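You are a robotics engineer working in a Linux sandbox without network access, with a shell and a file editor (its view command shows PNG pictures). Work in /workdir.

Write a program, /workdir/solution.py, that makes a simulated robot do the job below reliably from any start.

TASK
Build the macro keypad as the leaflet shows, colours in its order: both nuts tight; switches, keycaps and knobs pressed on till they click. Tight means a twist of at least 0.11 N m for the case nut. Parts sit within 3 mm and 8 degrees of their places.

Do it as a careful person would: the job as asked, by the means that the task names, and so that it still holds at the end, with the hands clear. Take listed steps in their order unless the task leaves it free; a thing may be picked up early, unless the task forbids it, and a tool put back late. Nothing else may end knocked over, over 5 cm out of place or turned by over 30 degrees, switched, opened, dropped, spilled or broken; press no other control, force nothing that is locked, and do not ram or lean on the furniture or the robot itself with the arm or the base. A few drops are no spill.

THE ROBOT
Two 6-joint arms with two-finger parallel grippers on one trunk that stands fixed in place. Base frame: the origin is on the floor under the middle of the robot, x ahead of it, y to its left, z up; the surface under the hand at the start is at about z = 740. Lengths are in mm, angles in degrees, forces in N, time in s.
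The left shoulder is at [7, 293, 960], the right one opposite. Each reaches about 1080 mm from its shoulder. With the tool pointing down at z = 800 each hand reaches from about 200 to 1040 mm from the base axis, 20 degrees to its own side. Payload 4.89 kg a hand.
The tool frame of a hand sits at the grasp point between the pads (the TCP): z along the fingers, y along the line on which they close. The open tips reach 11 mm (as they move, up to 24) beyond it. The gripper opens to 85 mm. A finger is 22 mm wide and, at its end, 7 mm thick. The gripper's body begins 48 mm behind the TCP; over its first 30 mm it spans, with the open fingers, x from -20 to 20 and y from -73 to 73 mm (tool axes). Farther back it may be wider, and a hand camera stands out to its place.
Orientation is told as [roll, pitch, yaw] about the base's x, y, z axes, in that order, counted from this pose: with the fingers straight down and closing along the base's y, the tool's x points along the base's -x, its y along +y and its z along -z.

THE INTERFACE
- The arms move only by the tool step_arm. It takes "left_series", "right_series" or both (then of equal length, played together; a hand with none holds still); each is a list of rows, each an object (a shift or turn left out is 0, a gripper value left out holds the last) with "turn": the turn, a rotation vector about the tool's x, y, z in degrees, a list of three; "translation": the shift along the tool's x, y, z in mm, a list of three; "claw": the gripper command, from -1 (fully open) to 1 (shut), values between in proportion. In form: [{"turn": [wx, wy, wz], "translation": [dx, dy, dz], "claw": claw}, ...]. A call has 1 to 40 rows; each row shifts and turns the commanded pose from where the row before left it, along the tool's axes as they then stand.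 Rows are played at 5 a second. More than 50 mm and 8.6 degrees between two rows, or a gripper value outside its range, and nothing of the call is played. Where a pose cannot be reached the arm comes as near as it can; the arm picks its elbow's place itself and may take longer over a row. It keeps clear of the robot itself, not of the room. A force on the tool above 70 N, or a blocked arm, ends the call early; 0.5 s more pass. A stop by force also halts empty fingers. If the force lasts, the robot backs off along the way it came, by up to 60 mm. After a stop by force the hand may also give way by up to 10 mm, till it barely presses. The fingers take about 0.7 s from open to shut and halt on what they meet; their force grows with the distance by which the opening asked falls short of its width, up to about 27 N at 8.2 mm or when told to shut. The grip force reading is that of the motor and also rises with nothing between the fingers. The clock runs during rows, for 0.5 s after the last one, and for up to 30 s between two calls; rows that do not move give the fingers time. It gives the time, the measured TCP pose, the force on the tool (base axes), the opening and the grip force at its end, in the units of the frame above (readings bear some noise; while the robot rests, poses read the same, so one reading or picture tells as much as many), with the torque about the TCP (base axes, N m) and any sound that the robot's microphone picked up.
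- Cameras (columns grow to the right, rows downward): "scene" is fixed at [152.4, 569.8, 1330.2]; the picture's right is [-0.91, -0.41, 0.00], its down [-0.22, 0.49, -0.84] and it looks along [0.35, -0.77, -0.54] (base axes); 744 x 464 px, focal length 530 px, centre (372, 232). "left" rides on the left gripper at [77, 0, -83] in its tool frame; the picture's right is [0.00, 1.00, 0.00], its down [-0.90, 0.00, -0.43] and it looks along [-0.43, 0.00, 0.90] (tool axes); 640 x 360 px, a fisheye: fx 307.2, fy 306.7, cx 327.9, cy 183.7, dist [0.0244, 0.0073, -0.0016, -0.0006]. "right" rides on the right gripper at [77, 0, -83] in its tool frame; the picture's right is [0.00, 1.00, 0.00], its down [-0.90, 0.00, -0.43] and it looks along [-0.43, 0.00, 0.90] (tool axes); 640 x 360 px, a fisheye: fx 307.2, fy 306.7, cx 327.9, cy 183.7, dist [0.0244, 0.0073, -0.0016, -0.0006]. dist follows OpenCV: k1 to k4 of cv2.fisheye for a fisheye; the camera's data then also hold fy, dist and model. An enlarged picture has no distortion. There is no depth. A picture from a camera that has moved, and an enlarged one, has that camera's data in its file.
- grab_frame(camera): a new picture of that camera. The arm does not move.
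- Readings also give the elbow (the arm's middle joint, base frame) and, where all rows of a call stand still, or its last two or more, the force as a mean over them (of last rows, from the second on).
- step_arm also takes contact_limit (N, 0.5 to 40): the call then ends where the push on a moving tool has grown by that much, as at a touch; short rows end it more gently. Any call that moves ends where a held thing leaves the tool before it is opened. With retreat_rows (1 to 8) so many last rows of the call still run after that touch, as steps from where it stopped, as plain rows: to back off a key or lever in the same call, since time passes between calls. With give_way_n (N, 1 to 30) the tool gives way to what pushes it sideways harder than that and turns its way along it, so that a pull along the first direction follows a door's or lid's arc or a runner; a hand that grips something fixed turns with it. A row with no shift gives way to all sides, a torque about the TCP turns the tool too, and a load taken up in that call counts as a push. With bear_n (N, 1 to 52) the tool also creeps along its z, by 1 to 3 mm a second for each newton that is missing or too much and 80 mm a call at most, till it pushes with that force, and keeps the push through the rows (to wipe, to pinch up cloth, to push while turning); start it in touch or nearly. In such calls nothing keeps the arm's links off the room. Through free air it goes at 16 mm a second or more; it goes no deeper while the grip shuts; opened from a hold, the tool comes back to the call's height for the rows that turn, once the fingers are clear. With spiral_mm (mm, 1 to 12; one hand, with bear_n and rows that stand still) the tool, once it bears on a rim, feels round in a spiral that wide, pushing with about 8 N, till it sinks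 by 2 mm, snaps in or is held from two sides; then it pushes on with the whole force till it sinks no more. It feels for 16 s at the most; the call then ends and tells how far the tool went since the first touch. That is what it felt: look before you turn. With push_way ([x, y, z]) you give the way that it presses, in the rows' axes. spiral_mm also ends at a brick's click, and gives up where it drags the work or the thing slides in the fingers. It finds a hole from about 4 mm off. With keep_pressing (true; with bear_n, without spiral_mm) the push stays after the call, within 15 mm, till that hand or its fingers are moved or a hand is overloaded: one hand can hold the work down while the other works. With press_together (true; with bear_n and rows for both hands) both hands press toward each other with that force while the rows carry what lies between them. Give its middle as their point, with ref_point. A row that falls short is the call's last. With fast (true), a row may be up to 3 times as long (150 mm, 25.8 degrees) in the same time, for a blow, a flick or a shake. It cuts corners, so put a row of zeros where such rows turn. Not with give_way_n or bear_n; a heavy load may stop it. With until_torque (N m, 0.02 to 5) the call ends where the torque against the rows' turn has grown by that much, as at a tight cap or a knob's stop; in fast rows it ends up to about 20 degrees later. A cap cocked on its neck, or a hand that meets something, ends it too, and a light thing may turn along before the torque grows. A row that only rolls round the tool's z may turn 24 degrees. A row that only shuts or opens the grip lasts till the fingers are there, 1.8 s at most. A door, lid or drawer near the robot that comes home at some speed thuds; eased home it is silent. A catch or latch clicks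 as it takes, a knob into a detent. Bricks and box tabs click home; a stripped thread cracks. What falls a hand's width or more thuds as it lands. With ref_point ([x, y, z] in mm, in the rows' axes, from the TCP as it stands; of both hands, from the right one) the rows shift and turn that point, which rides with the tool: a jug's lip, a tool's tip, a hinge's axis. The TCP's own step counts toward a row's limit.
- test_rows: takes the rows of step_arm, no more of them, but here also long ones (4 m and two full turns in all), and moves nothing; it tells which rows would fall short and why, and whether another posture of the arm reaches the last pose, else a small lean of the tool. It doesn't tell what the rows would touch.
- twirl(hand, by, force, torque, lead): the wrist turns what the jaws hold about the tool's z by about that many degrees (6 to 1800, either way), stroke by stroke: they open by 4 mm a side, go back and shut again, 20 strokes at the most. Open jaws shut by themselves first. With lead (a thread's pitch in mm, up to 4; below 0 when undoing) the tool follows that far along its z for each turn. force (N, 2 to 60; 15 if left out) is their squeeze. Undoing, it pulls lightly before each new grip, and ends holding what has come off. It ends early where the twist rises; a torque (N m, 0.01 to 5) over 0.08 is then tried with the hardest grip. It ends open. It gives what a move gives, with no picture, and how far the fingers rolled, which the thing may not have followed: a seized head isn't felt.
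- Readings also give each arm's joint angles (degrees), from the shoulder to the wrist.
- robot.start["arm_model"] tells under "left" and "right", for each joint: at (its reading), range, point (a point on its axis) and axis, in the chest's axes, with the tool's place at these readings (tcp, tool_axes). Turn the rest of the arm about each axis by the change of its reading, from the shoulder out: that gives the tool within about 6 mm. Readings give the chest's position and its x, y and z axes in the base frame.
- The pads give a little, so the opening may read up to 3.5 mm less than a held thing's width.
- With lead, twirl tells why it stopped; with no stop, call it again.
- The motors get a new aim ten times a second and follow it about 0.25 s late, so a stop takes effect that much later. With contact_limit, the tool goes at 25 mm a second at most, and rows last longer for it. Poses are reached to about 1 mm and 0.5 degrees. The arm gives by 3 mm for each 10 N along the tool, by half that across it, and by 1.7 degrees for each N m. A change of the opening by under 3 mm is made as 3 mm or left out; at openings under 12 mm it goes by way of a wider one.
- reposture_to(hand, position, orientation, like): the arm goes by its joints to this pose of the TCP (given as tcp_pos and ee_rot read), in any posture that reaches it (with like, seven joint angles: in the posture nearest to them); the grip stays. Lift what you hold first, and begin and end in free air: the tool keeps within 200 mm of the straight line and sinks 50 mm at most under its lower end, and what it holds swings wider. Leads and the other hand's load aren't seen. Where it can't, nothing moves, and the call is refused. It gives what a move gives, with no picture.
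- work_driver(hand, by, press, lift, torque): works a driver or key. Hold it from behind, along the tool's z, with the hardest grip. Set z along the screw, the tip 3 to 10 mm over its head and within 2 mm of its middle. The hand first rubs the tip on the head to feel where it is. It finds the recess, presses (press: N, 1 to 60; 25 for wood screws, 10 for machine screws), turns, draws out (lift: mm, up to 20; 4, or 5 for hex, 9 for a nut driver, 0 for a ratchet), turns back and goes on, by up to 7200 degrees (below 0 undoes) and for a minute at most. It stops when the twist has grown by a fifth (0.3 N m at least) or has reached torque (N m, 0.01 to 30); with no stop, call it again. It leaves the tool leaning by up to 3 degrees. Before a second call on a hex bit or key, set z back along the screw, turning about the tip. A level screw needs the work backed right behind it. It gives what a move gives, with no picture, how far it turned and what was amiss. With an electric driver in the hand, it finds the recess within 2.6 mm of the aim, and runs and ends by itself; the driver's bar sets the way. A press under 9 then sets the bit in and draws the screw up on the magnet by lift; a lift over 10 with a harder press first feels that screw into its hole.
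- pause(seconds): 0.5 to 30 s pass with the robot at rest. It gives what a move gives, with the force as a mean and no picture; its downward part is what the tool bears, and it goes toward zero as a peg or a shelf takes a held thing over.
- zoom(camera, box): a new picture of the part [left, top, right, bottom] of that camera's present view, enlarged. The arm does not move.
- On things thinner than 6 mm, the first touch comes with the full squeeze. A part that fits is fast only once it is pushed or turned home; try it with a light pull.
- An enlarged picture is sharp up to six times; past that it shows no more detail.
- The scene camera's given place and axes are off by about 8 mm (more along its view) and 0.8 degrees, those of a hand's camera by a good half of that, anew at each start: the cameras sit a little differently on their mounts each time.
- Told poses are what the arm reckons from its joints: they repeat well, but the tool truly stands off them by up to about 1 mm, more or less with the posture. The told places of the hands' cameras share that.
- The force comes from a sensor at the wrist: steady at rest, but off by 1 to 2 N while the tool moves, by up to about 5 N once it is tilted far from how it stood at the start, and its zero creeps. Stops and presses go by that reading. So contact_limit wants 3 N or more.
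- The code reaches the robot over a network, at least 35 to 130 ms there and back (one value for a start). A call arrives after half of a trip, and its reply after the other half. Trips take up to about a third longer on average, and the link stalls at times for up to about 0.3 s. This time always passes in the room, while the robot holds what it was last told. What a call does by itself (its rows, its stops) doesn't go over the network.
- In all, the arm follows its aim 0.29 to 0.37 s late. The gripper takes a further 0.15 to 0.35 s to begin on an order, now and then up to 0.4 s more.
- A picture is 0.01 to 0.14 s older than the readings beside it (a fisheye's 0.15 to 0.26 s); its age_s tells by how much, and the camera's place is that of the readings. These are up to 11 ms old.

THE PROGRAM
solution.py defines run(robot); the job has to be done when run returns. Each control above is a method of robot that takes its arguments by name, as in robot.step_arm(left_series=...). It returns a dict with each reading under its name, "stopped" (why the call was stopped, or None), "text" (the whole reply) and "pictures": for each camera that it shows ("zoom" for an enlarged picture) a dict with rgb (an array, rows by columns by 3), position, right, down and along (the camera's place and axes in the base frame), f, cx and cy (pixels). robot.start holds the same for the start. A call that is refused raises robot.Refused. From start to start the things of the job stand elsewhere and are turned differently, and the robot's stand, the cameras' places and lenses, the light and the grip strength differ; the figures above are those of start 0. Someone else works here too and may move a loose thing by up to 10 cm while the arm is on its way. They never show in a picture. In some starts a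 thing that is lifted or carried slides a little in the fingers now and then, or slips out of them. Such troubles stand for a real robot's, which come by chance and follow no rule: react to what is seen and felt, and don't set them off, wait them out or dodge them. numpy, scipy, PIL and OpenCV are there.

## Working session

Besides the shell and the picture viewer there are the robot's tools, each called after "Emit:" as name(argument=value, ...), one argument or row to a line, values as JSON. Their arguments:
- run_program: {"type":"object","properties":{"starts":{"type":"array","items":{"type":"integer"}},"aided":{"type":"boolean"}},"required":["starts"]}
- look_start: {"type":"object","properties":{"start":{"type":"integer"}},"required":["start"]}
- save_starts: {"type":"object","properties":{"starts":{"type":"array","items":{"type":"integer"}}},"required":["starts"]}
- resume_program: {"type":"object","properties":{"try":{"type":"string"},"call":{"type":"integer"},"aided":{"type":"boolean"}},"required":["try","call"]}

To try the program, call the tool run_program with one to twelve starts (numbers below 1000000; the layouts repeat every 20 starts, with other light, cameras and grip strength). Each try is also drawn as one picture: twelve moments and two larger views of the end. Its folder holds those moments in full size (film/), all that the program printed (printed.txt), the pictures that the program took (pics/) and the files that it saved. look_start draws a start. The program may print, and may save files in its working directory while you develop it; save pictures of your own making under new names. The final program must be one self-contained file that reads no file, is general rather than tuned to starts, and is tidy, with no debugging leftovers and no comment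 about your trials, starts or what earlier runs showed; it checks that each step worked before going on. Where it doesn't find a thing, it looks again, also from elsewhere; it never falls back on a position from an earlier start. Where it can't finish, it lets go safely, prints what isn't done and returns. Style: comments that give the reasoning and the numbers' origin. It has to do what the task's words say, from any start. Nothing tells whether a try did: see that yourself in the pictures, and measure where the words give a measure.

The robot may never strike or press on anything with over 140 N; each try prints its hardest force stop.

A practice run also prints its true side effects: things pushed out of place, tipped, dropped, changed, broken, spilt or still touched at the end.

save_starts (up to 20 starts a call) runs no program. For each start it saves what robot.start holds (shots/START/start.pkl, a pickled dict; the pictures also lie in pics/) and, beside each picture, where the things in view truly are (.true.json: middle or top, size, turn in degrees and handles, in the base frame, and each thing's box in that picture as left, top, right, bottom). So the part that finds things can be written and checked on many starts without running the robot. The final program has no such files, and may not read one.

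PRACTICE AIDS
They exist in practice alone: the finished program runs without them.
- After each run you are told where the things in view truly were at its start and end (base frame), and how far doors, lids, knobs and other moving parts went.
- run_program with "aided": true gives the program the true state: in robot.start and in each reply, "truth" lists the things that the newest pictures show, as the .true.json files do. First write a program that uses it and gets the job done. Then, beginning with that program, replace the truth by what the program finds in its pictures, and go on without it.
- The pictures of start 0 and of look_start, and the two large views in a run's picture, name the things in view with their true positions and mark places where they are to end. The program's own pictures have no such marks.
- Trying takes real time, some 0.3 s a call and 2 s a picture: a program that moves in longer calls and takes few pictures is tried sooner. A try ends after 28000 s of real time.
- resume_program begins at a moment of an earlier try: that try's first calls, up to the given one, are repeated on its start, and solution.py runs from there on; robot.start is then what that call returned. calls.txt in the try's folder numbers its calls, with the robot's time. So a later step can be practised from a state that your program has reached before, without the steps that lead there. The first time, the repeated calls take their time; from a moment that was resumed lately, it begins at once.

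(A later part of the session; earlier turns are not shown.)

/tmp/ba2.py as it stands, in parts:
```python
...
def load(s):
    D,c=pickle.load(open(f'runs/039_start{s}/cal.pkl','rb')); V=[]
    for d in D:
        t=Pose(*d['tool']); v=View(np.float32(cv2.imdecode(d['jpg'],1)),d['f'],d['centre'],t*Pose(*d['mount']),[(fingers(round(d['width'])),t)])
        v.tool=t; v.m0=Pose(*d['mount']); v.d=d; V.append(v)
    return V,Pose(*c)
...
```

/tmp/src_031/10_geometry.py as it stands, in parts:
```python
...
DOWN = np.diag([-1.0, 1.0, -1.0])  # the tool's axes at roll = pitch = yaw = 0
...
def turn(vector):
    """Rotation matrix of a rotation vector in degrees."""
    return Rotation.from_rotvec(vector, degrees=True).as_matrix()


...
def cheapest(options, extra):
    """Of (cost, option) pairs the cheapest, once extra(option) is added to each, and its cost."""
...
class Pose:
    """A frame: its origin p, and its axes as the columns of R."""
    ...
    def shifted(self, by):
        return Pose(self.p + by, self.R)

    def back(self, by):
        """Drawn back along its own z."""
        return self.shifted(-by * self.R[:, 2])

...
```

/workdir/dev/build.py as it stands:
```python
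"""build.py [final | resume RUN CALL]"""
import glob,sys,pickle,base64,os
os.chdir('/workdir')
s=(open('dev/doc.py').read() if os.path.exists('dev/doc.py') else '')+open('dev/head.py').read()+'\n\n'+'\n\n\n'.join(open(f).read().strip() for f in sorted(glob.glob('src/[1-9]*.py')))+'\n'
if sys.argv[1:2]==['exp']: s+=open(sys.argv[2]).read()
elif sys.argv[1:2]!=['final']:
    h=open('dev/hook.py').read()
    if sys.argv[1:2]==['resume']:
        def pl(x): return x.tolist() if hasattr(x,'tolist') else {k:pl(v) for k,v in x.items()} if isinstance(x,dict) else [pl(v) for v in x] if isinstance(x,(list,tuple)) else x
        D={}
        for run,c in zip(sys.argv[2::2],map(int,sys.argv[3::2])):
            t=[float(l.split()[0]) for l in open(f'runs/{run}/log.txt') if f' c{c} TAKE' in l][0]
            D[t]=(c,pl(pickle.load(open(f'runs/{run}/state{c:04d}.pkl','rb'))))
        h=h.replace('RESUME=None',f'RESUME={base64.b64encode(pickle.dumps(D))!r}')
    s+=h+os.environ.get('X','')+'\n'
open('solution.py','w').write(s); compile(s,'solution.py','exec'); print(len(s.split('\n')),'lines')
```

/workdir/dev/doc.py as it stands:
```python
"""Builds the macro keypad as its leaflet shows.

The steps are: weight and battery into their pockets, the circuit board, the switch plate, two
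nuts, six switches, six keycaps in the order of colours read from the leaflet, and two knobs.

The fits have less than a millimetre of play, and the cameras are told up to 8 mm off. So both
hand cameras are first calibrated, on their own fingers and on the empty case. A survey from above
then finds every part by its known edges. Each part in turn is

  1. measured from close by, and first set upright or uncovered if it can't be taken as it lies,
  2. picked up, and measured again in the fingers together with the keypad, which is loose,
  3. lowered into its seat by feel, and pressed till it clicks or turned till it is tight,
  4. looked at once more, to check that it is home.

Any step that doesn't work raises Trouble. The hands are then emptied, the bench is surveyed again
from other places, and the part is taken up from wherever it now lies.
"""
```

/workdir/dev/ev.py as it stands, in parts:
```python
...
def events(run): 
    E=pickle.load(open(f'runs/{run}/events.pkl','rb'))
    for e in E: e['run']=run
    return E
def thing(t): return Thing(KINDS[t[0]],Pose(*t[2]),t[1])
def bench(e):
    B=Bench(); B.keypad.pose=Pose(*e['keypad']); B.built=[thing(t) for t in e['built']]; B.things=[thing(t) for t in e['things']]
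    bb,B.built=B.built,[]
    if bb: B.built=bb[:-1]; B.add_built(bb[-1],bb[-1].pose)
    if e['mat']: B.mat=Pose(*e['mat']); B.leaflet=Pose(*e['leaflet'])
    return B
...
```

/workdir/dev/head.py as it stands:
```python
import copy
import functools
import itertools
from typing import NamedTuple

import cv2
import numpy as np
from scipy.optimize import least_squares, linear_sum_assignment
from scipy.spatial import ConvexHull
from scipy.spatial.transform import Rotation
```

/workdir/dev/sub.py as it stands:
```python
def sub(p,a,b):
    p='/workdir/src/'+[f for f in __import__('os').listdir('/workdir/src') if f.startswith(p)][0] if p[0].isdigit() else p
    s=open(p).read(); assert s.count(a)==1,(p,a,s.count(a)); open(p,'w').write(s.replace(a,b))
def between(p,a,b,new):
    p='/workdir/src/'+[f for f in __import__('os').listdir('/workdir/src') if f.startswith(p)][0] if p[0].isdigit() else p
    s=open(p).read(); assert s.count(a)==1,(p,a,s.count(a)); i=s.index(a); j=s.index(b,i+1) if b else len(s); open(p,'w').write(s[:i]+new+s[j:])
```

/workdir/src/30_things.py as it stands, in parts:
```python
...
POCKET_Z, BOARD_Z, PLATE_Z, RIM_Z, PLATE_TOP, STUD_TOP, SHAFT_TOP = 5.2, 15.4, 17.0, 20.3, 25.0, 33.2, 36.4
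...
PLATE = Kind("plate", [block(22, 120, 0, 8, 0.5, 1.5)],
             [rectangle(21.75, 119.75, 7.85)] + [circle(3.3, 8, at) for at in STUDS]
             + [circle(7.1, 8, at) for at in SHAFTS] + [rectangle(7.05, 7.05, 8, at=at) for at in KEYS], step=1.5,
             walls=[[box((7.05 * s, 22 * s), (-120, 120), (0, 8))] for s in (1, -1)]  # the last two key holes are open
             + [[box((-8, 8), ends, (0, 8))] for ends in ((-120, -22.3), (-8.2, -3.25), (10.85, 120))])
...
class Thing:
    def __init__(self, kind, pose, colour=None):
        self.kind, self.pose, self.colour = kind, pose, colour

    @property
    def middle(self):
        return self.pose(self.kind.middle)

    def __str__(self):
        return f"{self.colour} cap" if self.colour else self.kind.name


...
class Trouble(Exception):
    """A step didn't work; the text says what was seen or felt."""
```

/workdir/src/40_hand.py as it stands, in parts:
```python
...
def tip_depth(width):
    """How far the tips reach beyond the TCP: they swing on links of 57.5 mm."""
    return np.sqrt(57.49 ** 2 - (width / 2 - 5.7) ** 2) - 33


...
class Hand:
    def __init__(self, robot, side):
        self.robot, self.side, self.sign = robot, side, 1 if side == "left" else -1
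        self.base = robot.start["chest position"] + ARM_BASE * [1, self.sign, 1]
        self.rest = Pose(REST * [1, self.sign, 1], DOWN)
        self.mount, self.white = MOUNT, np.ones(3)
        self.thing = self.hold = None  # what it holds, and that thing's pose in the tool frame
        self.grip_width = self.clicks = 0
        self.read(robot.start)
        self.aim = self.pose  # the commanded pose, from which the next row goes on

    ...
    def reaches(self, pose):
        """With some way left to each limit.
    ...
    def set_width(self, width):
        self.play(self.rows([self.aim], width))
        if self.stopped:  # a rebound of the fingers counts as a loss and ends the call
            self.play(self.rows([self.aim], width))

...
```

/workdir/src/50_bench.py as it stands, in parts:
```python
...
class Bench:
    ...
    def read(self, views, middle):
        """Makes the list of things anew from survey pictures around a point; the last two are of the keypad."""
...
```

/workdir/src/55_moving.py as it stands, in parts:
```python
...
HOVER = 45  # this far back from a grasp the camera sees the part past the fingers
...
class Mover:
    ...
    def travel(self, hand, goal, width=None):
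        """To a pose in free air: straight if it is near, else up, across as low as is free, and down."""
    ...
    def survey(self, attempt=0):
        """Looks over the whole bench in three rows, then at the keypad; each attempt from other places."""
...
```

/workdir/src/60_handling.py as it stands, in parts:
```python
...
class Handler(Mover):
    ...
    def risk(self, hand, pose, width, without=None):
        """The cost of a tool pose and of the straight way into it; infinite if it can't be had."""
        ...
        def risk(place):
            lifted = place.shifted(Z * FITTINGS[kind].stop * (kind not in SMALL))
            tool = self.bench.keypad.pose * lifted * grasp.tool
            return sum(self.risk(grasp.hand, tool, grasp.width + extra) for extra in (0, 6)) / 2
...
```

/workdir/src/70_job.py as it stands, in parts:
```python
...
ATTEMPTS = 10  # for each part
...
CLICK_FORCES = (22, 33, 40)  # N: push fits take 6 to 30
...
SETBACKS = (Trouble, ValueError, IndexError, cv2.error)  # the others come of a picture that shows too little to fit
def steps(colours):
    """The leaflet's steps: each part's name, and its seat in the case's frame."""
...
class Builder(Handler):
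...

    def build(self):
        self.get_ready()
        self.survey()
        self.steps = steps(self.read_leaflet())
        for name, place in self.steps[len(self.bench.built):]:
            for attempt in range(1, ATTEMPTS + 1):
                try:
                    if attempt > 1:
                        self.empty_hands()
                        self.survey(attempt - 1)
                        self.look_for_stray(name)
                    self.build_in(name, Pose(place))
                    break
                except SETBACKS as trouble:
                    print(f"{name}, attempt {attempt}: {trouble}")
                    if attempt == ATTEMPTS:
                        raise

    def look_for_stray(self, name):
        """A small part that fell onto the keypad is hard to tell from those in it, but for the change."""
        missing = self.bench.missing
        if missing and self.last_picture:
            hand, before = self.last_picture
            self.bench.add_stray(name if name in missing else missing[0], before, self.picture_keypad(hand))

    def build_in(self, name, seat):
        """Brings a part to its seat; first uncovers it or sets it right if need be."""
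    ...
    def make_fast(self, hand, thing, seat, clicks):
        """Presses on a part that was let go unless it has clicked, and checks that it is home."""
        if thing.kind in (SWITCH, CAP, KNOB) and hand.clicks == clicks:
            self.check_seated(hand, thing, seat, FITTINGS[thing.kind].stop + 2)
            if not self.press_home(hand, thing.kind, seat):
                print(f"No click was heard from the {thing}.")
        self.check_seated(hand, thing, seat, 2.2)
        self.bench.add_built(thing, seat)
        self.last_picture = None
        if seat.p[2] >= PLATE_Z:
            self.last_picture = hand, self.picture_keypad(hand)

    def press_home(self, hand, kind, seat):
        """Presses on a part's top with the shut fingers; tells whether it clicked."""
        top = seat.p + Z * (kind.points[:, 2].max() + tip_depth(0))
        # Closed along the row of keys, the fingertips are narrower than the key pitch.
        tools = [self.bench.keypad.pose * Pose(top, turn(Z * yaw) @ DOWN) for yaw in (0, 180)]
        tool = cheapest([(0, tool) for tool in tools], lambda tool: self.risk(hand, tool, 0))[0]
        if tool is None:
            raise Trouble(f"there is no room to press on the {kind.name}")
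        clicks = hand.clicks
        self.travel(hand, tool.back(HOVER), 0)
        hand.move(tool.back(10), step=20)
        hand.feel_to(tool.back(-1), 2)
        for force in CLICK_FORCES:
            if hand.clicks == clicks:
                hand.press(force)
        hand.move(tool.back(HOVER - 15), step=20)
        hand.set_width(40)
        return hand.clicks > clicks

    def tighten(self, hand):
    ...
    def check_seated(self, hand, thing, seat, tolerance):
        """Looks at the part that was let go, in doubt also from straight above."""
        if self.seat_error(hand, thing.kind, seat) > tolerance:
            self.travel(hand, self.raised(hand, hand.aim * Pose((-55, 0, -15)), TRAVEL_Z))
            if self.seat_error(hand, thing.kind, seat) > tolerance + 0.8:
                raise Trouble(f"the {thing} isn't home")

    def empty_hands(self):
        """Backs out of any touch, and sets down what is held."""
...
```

View /workdir/runs/043_start56/film.png

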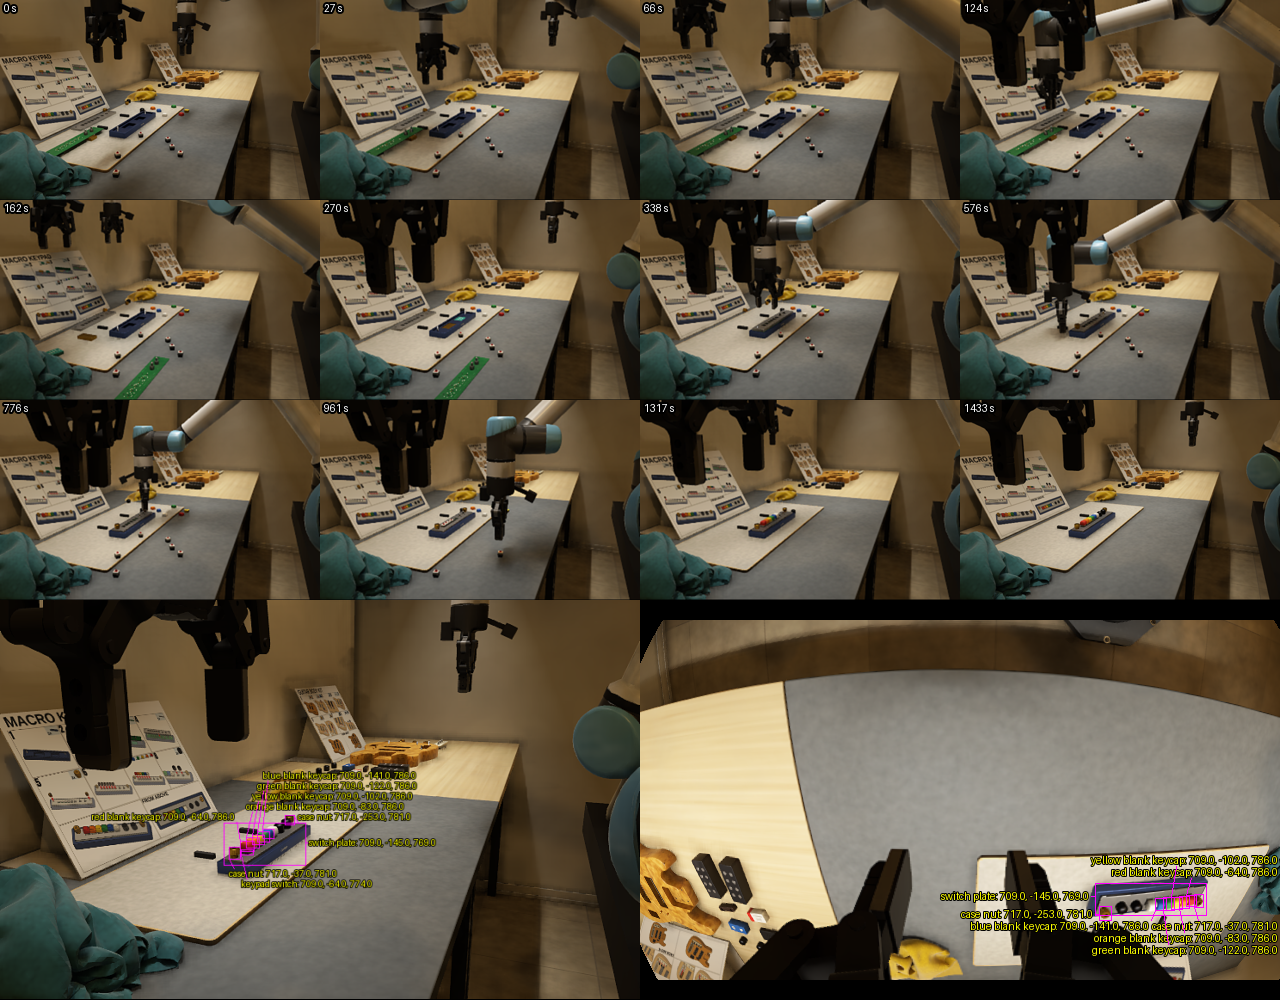

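```bash
cd /workdir; awk '{c=substr($2,2)+0} c>=180 && c<=262' runs/043_start56/log.txt | grep -vE "check_hold" | cut -c1-125 | awk '!/left -?0\.[0-9].* 3[67]\.[0-9]/' | head -48
```

```text
   326 c180    keypad q0.69 d [-0.07  0.2 ] [ 708.6 -147.7  748.2] y-0.1 t0.0
   333 c185    feel left 1.1 F [-0.3  0.2  1.1] off [0.08 0.26]  at [ 0.22  0.14 20.5 ] r 90
   336 c189    seat_error plate q0.77 d [0.04 0.49 2.44] rot [ 0.66  0.29 -0.25]
   338 c192    seat_error plate q0.66 d [0.49 0.46 1.58] rot [ 0.76  0.2  -0.23]
   342 c194    keypad q0.61 d [ 0.76 -0.18] [ 709.4 -147.9  748.2] y-0.4 t0.0
   342 c194 TAKE nut
   347 c198    fit nut [ 885.3 -413.3  748.2] y6.2 t0.0 s1.77 d [-0.6   0.64  0.  ] 0.7s
   347 c198   pick nut right [ 885.3 -413.3  780.6] y-8.8 t0.0 w 17.8 gap 4 risk 3.0
   352 c200    feel left 0.2 F [ 0.  -0.2 -0.1] off [0.13 0.23] 
   355 c202    picked w 17.1
   359 c204    keypad q0.52 d [2.8  0.41] [ 711.  -147.3  748.2] y-0.4 t0.0
   361 c206    feel left -0.2 F [-0.4  0.1 -0.2] off [ 1.1  -0.04]  at [  9.09 108.4   37.  ] r 15
   364 c208    feel left 3.5 F [0.3 0.2 0.5] off [0.45 0.09] stop at [  8.49 108.09  33.  ] r 15
   366 c209    press 9 sank 0.3 F [-1.5 -0.7  8. ]
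   371 c213    feel left 3.3 F [ 0.2 -0.2  0.3] off [0.01 0.23] stop at [  8.89 108.29  32.8 ] r 15
   373 c214    press 9 sank 0.4 F [-0.9 -0.9  9.3]
   378 c218    feel left 3.0 F [ 0.  -0.3  0.8] off [-0.14 -0.06] stop at [  7.88 108.99  32.5 ] r 15
   380 c219    press 9 sank 0.1 F [-1.7 -0.7  8.2]
   384 c222    feel left 1.7 F [-0.3 -0.2  0.4] off [-0.22 -0.23] stop at [  6.99 108.68  31.2 ] r 15
   449 c223    ! twirl None 1050.0
   511 c224    ! twirl None 900.0
   546 c225    ! twirl the twist at the wrist rose to the torque asked for 226.0
   548 c227    keypad q0.82 d [-2.8   1.46] [ 708.8 -145.9  748.2] y-0.0 t0.0
   548 c227    seat_error nut q0.81 d [ 0.2  -0.45  0.01] rot [-0.15  0.21 -0.13]
   550 c229    keypad q0.73 d [ 0.04 -0.36] [ 708.8 -146.2  748.2] y0.0 t0.0
   550 c229 TAKE nut
   556 c233    fit nut [ 921.2 -292.6  749.1] y-1.2 t90.0 s1.44 d [-0.11  0.84 -0.  ] 0.9s
   556 c233   pick nut right [ 926.2 -292.5  769. ] y-0.6 t0.6 w 17.8 gap 4 risk 2.9
   565 c235    feel left 0.1 F [-0.3  0.   0.1] off [ 0.03 -0.29] 
   568 c237    picked w 18.0
   568 c237   set down nut [772.7 -45.6 757. ] y30.0 t90.0 tool [777.  -43.1 777. ] y30.0 t0.0
   574 c239    feel left 0.4 F [-0.2  0.  -0.2] off [-0.06  0.07]  at [ 63.88 100.14  17.19] r 30
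   576 c240    feel left 0.7 F [-0.4 -0.2 -0.1] off [-0.14 -0.2 ]  at [ 63.68 100.34   9.19] r 30
   594 c248    fit nut [772.  -43.9 757.1] y30.4 t90.0 s1.59 d [-0.53  1.7  -0.3 ] 0.7s
   594 c248   pick nut left [786.1 -35.6 776.1] y-149.6 t7.0 w 17.8 gap 4 risk 3.5
   602 c250    feel left 0.5 F [ 0.4  0.4 -0.1] off [-0.05  0.08] 
   605 c252    picked w 18.0
   605 c252   set down nut [780.6  20.4 750.2] y-120.0 t19.0 tool [787.1  31.6 772.1] y60.0 t64.0
   615 c254    feel left -0.1 F [-1.5  0.  -3.9] off [0.41 0.02]  at [ 71.87 166.31   9.61] l 60
   617 c255    feel left 0.8 F [-1.8  0.5 -0.1] off [-0.86  0.36]  at [ 72.23 166.25   2.86] l 60
```

```bash
cd /workdir && export OMP_NUM_THREADS=1 OPENBLAS_NUM_THREADS=1 && python dev/ev.py 400 043_56:180,192,204,227
```

```text
(no output)
```

View /tmp/m.png

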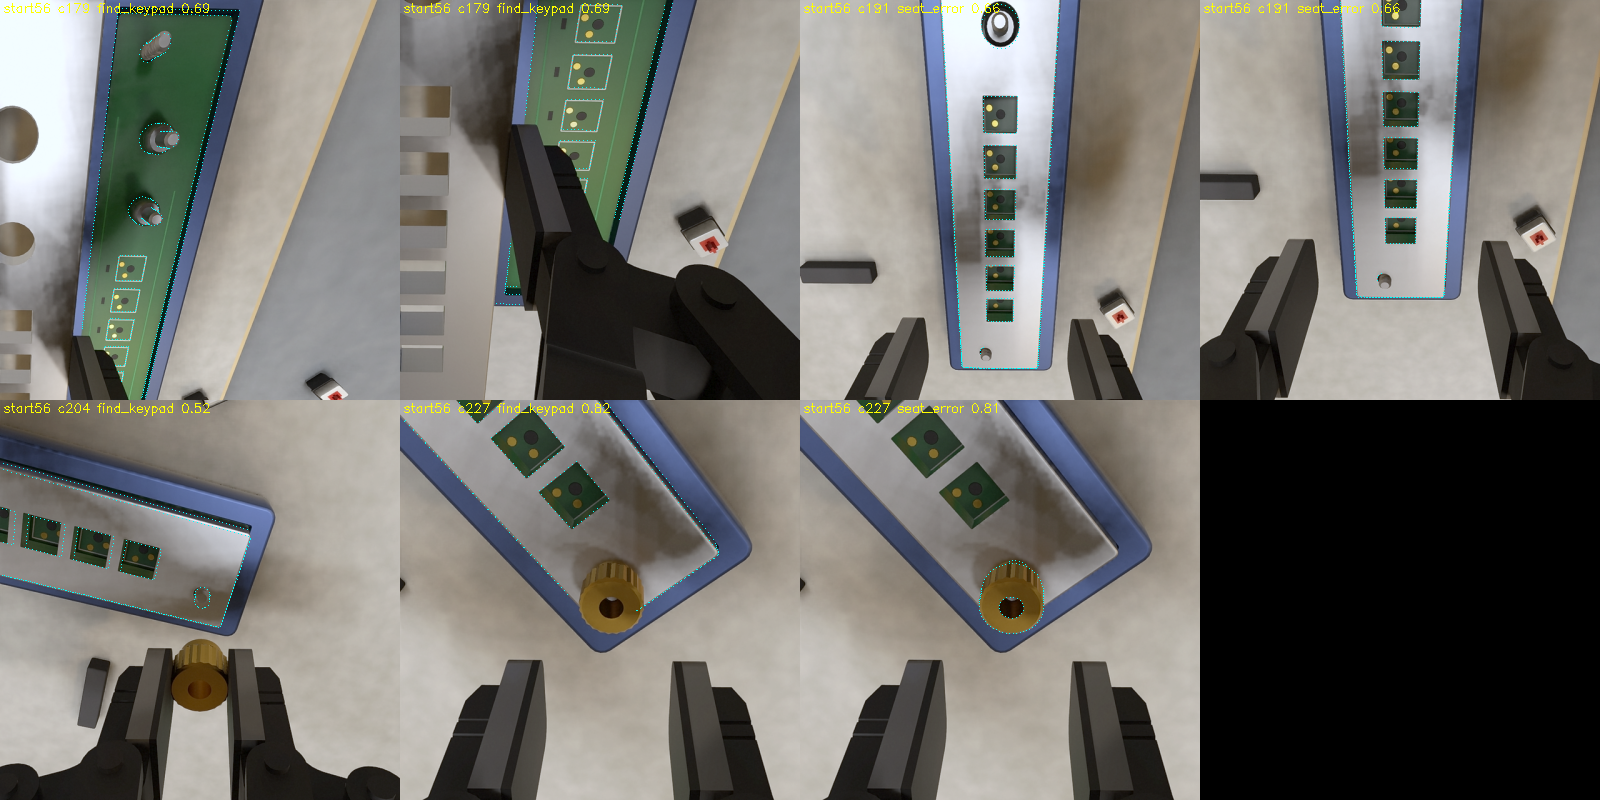

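```bash
cd /workdir && export OMP_NUM_THREADS=1 OPENBLAS_NUM_THREADS=1 && cp -r src /tmp/src_043 && python - <<'E'
exec(open('dev/sub.py').read())
sub('70','''        for name, place in self.steps[len(self.bench.built):]:
            for attempt in range(1, ATTEMPTS + 1):
                try:
                    if attempt > 1:
                        self.empty_hands()
                        self.survey(attempt - 1)
                        self.look_for_stray(name)
                    self.build_in(name, Pose(place))
                    break
                except SETBACKS as trouble:
                    print(f"{name}, attempt {attempt}: {trouble}")
                    if attempt == ATTEMPTS:
                        raise
''','''        failures = 0
        while len(self.bench.built) < len(self.steps):
            name, place = self.steps[len(self.bench.built)]
            try:
                if failures:
                    self.empty_hands()
                    self.survey(failures)
                    self.look_for_stray(name)
                self.build_in(name, Pose(place))
                failures = 0
            except SETBACKS as trouble:
                failures += 1
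                print(f"{name}, attempt {failures}: {trouble}")
                if failures == ATTEMPTS:
                    raise
''')
sub('70','''            if not self.press_home(hand, thing.kind, seat):
                print(f"No click was heard from the {thing}.")
        self.check_seated(hand, thing, seat, 2.2)
''','''            self.press_on(hand, seat.p + Z * thing.kind.points[:, 2].max(), CLICK_FORCES)
            if hand.clicks == clicks:
                print(f"No click was heard from the {thing}.")
        self.check_seated(hand, thing, seat, 2.2)
        if thing.kind is PLATE:  # one end can hang on the case's rim, which hardly shows
            for y in (96, -96):  # clear of the studs and shafts
                self.press_on(hand, np.array([-6, y, PLATE_TOP]), CLICK_FORCES[:1])
''')
sub('70','''    def press_home(self, hand, kind, seat):
        """Presses on a part's top with the shut fingers; tells whether it clicked."""
        top = seat.p + Z * (kind.points[:, 2].max() + tip_depth(0))
        # Closed along the row of keys, the fingertips are narrower than the key pitch.
        tools = [self.bench.keypad.pose * Pose(top, turn(Z * yaw) @ DOWN) for yaw in (0, 180)]
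''','''    def press_on(self, hand, point, forces):
        """Presses on a point of the keypad with the shut fingers, with each force in turn till it clicks."""
        # Closed along the row of keys, the fingertips are narrower than the key pitch.
        tools = [self.bench.keypad.pose * Pose(point + Z * tip_depth(0), turn(Z * yaw) @ DOWN) for yaw in (0, 180)]
''')
sub('70','''f"there is no room to press on the {kind.name}"''','''"there is no room to press it home"''')
sub('70','''        for force in CLICK_FORCES:
            if hand.clicks == clicks:''','''        for force in forces:
            if hand.clicks == clicks:''')
sub('70','''        hand.set_width(40)
        return hand.clicks > clicks
''','''        hand.set_width(40)
''')
E
cat /tmp/t8.py | head -20; cat > /tmp/a2.py <<'E'
import sys; sys.argv=['x']; exec(open('dev/ev.py').read())
class R: start=pickle.load(open('shots/0/start.pkl','rb'))
R.start.setdefault('chest position',[0,0,960])
e=[e for e in events('043_start56') if e['tag']=='seat_error' and e['kind']=='plate'][0]
b=Builder(R); b.bench=B=bench(e); B.things=[]; B.clutter_depth=lambda p:-20; mat,leaf,kp=B.mat,B.leaflet,B.keypad.pose
for x in (555,610,660,715):
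  for y in (-150,55):
    d=np.array([x,y,kp.p[2]])-kp.p; B.keypad.pose=kp.shifted(d); B.mat=mat.shifted(d); B.leaflet=leaf.shifted(d)
    print(x,y,[[round(min(b.risk(h,B.keypad.pose*Pose(np.array([-6,yy,PLATE_TOP])+Z*tip_depth(0),turn(Z*yaw)@DOWN),0) for yaw in (0,180)),1) for yy in (96,-96)] for h in b.hands])
E
python /tmp/a2.py 2>&1 | sed 's/np.float64//g'; python dev/build.py
```

```text
import sys; sys.argv=['x']; exec(open('dev/ev.py').read())
class R: start=pickle.load(open('shots/3/start.pkl','rb'))
def builder(run,call):
    E=events(run); e=[e for e in E if 'result' in e and e['views'][-1]['id']==call][0]; s=[x for x in E if x['tag']=='survey' and x['views'][-1]['id']<call][-1]
    B=bench(s); B.read(views(s),s['middle']); b=bench(e); b.map,b.clutter=B.map,B.clutter
    H=Builder(R); H.bench=b
    spot=e.get('spot'); spot=Pose(*e['start']).p if spot is None else spot
    t=min(b.things,key=lambda t:np.linalg.norm(t.middle-spot)); t.pose=Pose(*e['result'])
    return H,t,e
if __name__=='__main__':
  for run,call in (('031_start34',1010),('031_start35',1004),('031_start37',155),('031_start51',797)):
    H,t,e=builder(run,call); seat=H.bench.keypad.pose*Pose(H.steps[len(H.bench.built)][1])
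    print(run,t,t.pose,t.middle,'seat',seat)
    for k in range(2):
        t0=time.time(); r=H.plan_nudge(t); print('   ',r and (r[0].side,r[1]*Pose(R=DOWN),'tips',r[1].p[2]-tip_depth(0),r[2]),round(time.time()-t0,1))
        if r: H.misses.append((r[1].shifted(-3*unit(r[2])),t.middle))
  for run,call in (('031_start34',178),('031_start35',118)):
    H,t,e=builder(run,call); t.pose=right_way_up(t.kind,t.pose,views(e)); print(t,t.pose)
    for k in range(2):
        t0=time.time(); g=H.plan_relay(t); tool=H.plan_setting_down(t,g,t.middle); p=tool*g.tool.inverse(); print('  ',g.hand.side,t.pose*g.tool*Pose(R=DOWN),g.width,'->',tool*Pose(R=DOWN),p,round(time.time()-t0,1))
555 -150 [[(3.9), (6.8)], [(3.8), (3.7)]]
555 55 [[(3.8), (3.9)], [(3.9), (3.8)]]
610 -150 [[(3.8), (6.8)], [(3.8), (3.7)]]
610 55 [[(3.8), (3.8)], [(3.9), (3.8)]]
660 -150 [[(3.8), (6.8)], [(3.8), (3.7)]]
660 55 [[(3.8), (3.8)], [(3.9), (3.8)]]
715 -150 [[(3.8), inf], [(3.8), (3.7)]]
715 55 [[(3.7), (3.8)], [(3.9), (3.8)]]
2297 lines
```

```bash
cd /workdir && export OMP_NUM_THREADS=1 OPENBLAS_NUM_THREADS=1 && python - <<'E'
exec(open('dev/sub.py').read())
p='src/70_job.py'; s=open(p).read(); print(s.count('hand.clicks')); open(p,'w').write(s.replace('hand.clicks','self.clicks'))
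sub('70','''    def build(self):
''','''    @property
    def clicks(self):
        """How many have been heard so far."""
        return sum(hand.clicks for hand in self.hands)

    def build(self):
''')
sub('70','            self.press_on(hand, seat.p + Z','            hand = self.press_on(hand, seat.p + Z')
sub('70','                self.press_on(hand, np.array','                hand = self.press_on(hand, np.array')
between('70','    def press_on(self','        clicks = self.clicks\n        self.travel(hand, tool.back(HOVER), 0)','''    def press_on(self, near, point, forces):
        """Presses on a point of the keypad with shut fingers, with each force in turn till it clicks.

        Gives the hand that did it: the near one if that reaches.
        """
        # Closed along the row of keys, the fingertips are narrower than the key pitch.
        tools = [self.bench.keypad.pose * Pose(point + Z * tip_depth(0), turn(Z * yaw) @ DOWN) for yaw in (0, 180)]
        options = [(20 * (hand is not near), (hand, tool)) for hand in self.hands for tool in tools]
        choice = cheapest(options, lambda option: self.risk(*option, 0))[0]
        if choice is None:
            raise Trouble("there is no room to press it home")
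        hand, tool = choice
''')
sub('70','''        hand.set_width(40)

''','''        hand.set_width(40)
        return hand

''')
E
sed -n '/def make_fast/,/def tighten/p' src/70_job.py; python dev/build.py
```

```text
7
    def make_fast(self, hand, thing, seat, clicks):
        """Presses on a part that was let go unless it has clicked, and checks that it is home."""
        if thing.kind in (SWITCH, CAP, KNOB) and self.clicks == clicks:
            self.check_seated(hand, thing, seat, FITTINGS[thing.kind].stop + 2)
            hand = self.press_on(hand, seat.p + Z * thing.kind.points[:, 2].max(), CLICK_FORCES)
            if self.clicks == clicks:
                print(f"No click was heard from the {thing}.")
        self.check_seated(hand, thing, seat, 2.2)
        if thing.kind is PLATE:  # one end can hang on the case's rim, which hardly shows
            for y in (96, -96):  # clear of the studs and shafts
                hand = self.press_on(hand, np.array([-6, y, PLATE_TOP]), CLICK_FORCES[:1])
        self.bench.add_built(thing, seat)
        self.last_picture = None
        if seat.p[2] >= PLATE_Z:
            self.last_picture = hand, self.picture_keypad(hand)

    def press_on(self, near, point, forces):
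        """Presses on a point of the keypad with shut fingers, with each force in turn till it clicks.

        Gives the hand that did it: the near one if that reaches.
        """
        # Closed along the row of keys, the fingertips are narrower than the key pitch.
        tools = [self.bench.keypad.pose * Pose(point + Z * tip_depth(0), turn(Z * yaw) @ DOWN) for yaw in (0, 180)]
        options = [(20 * (hand is not near), (hand, tool)) for hand in self.hands for tool in tools]
        choice = cheapest(options, lambda option: self.risk(*option, 0))[0]
        if choice is None:
            raise Trouble("there is no room to press it home")
        hand, tool = choice
        clicks = self.clicks
        self.travel(hand, tool.back(HOVER), 0)
        hand.move(tool.back(10), step=20)
        hand.feel_to(tool.back(-1), 2)
        for force in forces:
            if self.clicks == clicks:
                hand.press(force)
        hand.move(tool.back(HOVER - 15), step=20)
        hand.set_width(40)
        return hand

    def tighten(self, hand):
2308 lines
```

```bash
cd /workdir && export OMP_NUM_THREADS=1 OPENBLAS_NUM_THREADS=1 && X='STOP=5' python dev/build.py
```

```text
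2308 lines
```

Emit:
run_program(
  starts=[56],
)

```text
start 56: the program ran to its end; ended at 551 s after 224 calls; force stops 0; side effects: none; picture: runs/044_start56/film.png
truly, at the start (base frame, mm): brass weight middle [795.0, 21.0, 753.0], turned 179.0 degrees; battery pack middle [806.0, 160.0, 753.0], turned 71.0 degrees; circuit board middle [801.0, 65.0, 769.0], turned -90.0 degrees; switch plate middle [879.0, -147.0, 752.0], turned -90.0 degrees; case nut middle [929.0, -292.0, 749.0], turned -91.0 degrees; case nut middle [885.0, -412.0, 756.0], turned -114.0 degrees; keypad switch middle [630.0, 109.0, 757.0], turned 49.0 degrees; keypad switch middle [548.0, -65.0, 749.0], turned 141.0 degrees; keypad switch middle [516.0, -14.0, 749.0], turned 28.0 degrees; keypad switch middle [639.0, -54.0, 757.0], turned -52.0 degrees; keypad switch middle [478.0, 22.0, 749.0], turned -172.0 degrees; keypad switch middle [589.0, 186.0, 749.0], turned -166.0 degrees; red blank keycap middle [597.0, -363.0, 746.0], turned -115.0 degrees; orange blank keycap middle [737.0, -382.0, 754.0], turned -27.0 degrees; yellow blank keycap middle [589.0, -417.0, 746.0], turned 84.0 degrees; green blank keycap middle [660.0, -445.0, 754.0], turned 155.0 degrees
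truly, at the end (base frame, mm): brass weight middle [708.0, -103.0, 758.0], turned -90.0 degrees; circuit board middle [708.0, -148.0, 774.0], turned -90.0 degrees; switch plate middle [709.0, -148.0, 769.0], turned -90.0 degrees; case nut middle [929.0, -292.0, 749.0], turned -91.0 degrees; case nut middle [717.0, -40.0, 781.0], turned -115.0 degrees; keypad switch middle [630.0, 109.0, 757.0], turned 49.0 degrees; keypad switch middle [548.0, -65.0, 749.0], turned 141.0 degrees; keypad switch middle [516.0, -14.0, 749.0], turned 28.0 degrees; keypad switch middle [639.0, -54.0, 757.0], turned -52.0 degrees; keypad switch middle [478.0, 22.0, 749.0], turned -172.0 degrees; keypad switch middle [589.0, 186.0, 749.0], turned -166.0 degrees; red blank keycap middle [597.0, -363.0, 746.0], turned -115.0 degrees; orange blank keycap middle [737.0, -382.0, 754.0], turned -27.0 degrees; yellow blank keycap middle [589.0, -417.0, 746.0], turned 84.0 degrees; green blank keycap middle [660.0, -445.0, 754.0], turned 155.0 degrees; blue blank keycap middle [697.0, -356.0, 754.0], turned 128.0 degrees
built 5 sim 551.3
```

```bash
cd /workdir && sed -n '/TAKE plate/,$p' runs/044_start56/log.txt | cut -c1-125 | tail -24
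```

```text
   331 c185    feel left -0.3 F [ 0.3 -0.1 -2.1] off [0.03 0.44]  at [ 0.52 -0.02 19.1 ] r 90
   334 c189    seat_error plate q0.81 d [ 0.27  0.24 -0.7 ] rot [ 0.5   0.53 -0.07]
   341 c192    feel left 0.6 F [-0.2 -0.3  1. ] off [ 0.46 -0.37] 
   343 c193    press 22 sank 0.1 F [-5.2 -2.9 20.8]
   353 c198    feel left 0.6 F [-0.2  0.   1.3] off [-0.31 -0.17] 
   355 c199    press 22 sank 0.1 F [-5.8 -1.2 22.3]
   360 c203    keypad q0.72 d [ 0.7  -0.01] [ 709.3 -148.2  748.2] y-0.1 t0.0
   360 c203 TAKE nut
   365 c207    fit nut [ 885.4 -413.4  748.2] y3.8 t0.0 s1.74 d [-0.36  0.34  0.  ] 0.9s
   365 c207   pick nut right [ 885.4 -413.4  780.6] y-11.2 t0.0 w 17.8 gap 4 risk 3.0
   371 c209    feel left 0.1 F [ 0.  -0.1  0. ] off [ 0.06 -0.18] 
   374 c211    picked w 17.7
   377 c213    keypad q0.81 d [ 1.06 -0.39] [ 709.5 -148.5  748.2] y-0.1 t0.0
   377 c214    check_hold nut q0.83 d [0.22 0.05 0.  ] rot [-0.01  0.36  0.02]
   377 c214    check_hold nut q0.83 d [0.2  0.04 0.03] rot [-0.01  0.36  0.02]
   380 c215    feel left -0.7 F [-0.1  0.  -0.5] off [-0.61  0.01]  at [  7.47 107.84  36.5 ] r 15
   382 c216    feel left 1.8 F [0.2 0.  0.5] off [-0.87 -0.17] stop at [  7.17 107.94  31.3 ] r 15
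   445 c217    ! twirl None 1050.0
   508 c218    ! twirl None 900.0
   543 c219    ! twirl the twist at the wrist rose to the torque asked for 226.0
   545 c221    keypad q0.76 d [-0.06 -0.3 ] [ 709.5 -148.8  748.2] y-0.1 t0.0
   545 c221    seat_error nut q0.81 d [-0.05 -0.03  0.35] rot [-0.08 -0.11  0.14]
   548 c223    keypad q0.73 d [-0.15 -0.25] [ 709.3 -149.1  748.2] y-0.1 t0.0
   551 c224 END built 5 real 644
```

```bash
cd /workdir && export OMP_NUM_THREADS=1 OPENBLAS_NUM_THREADS=1; python dev/build.py
```

```text
2308 lines
```

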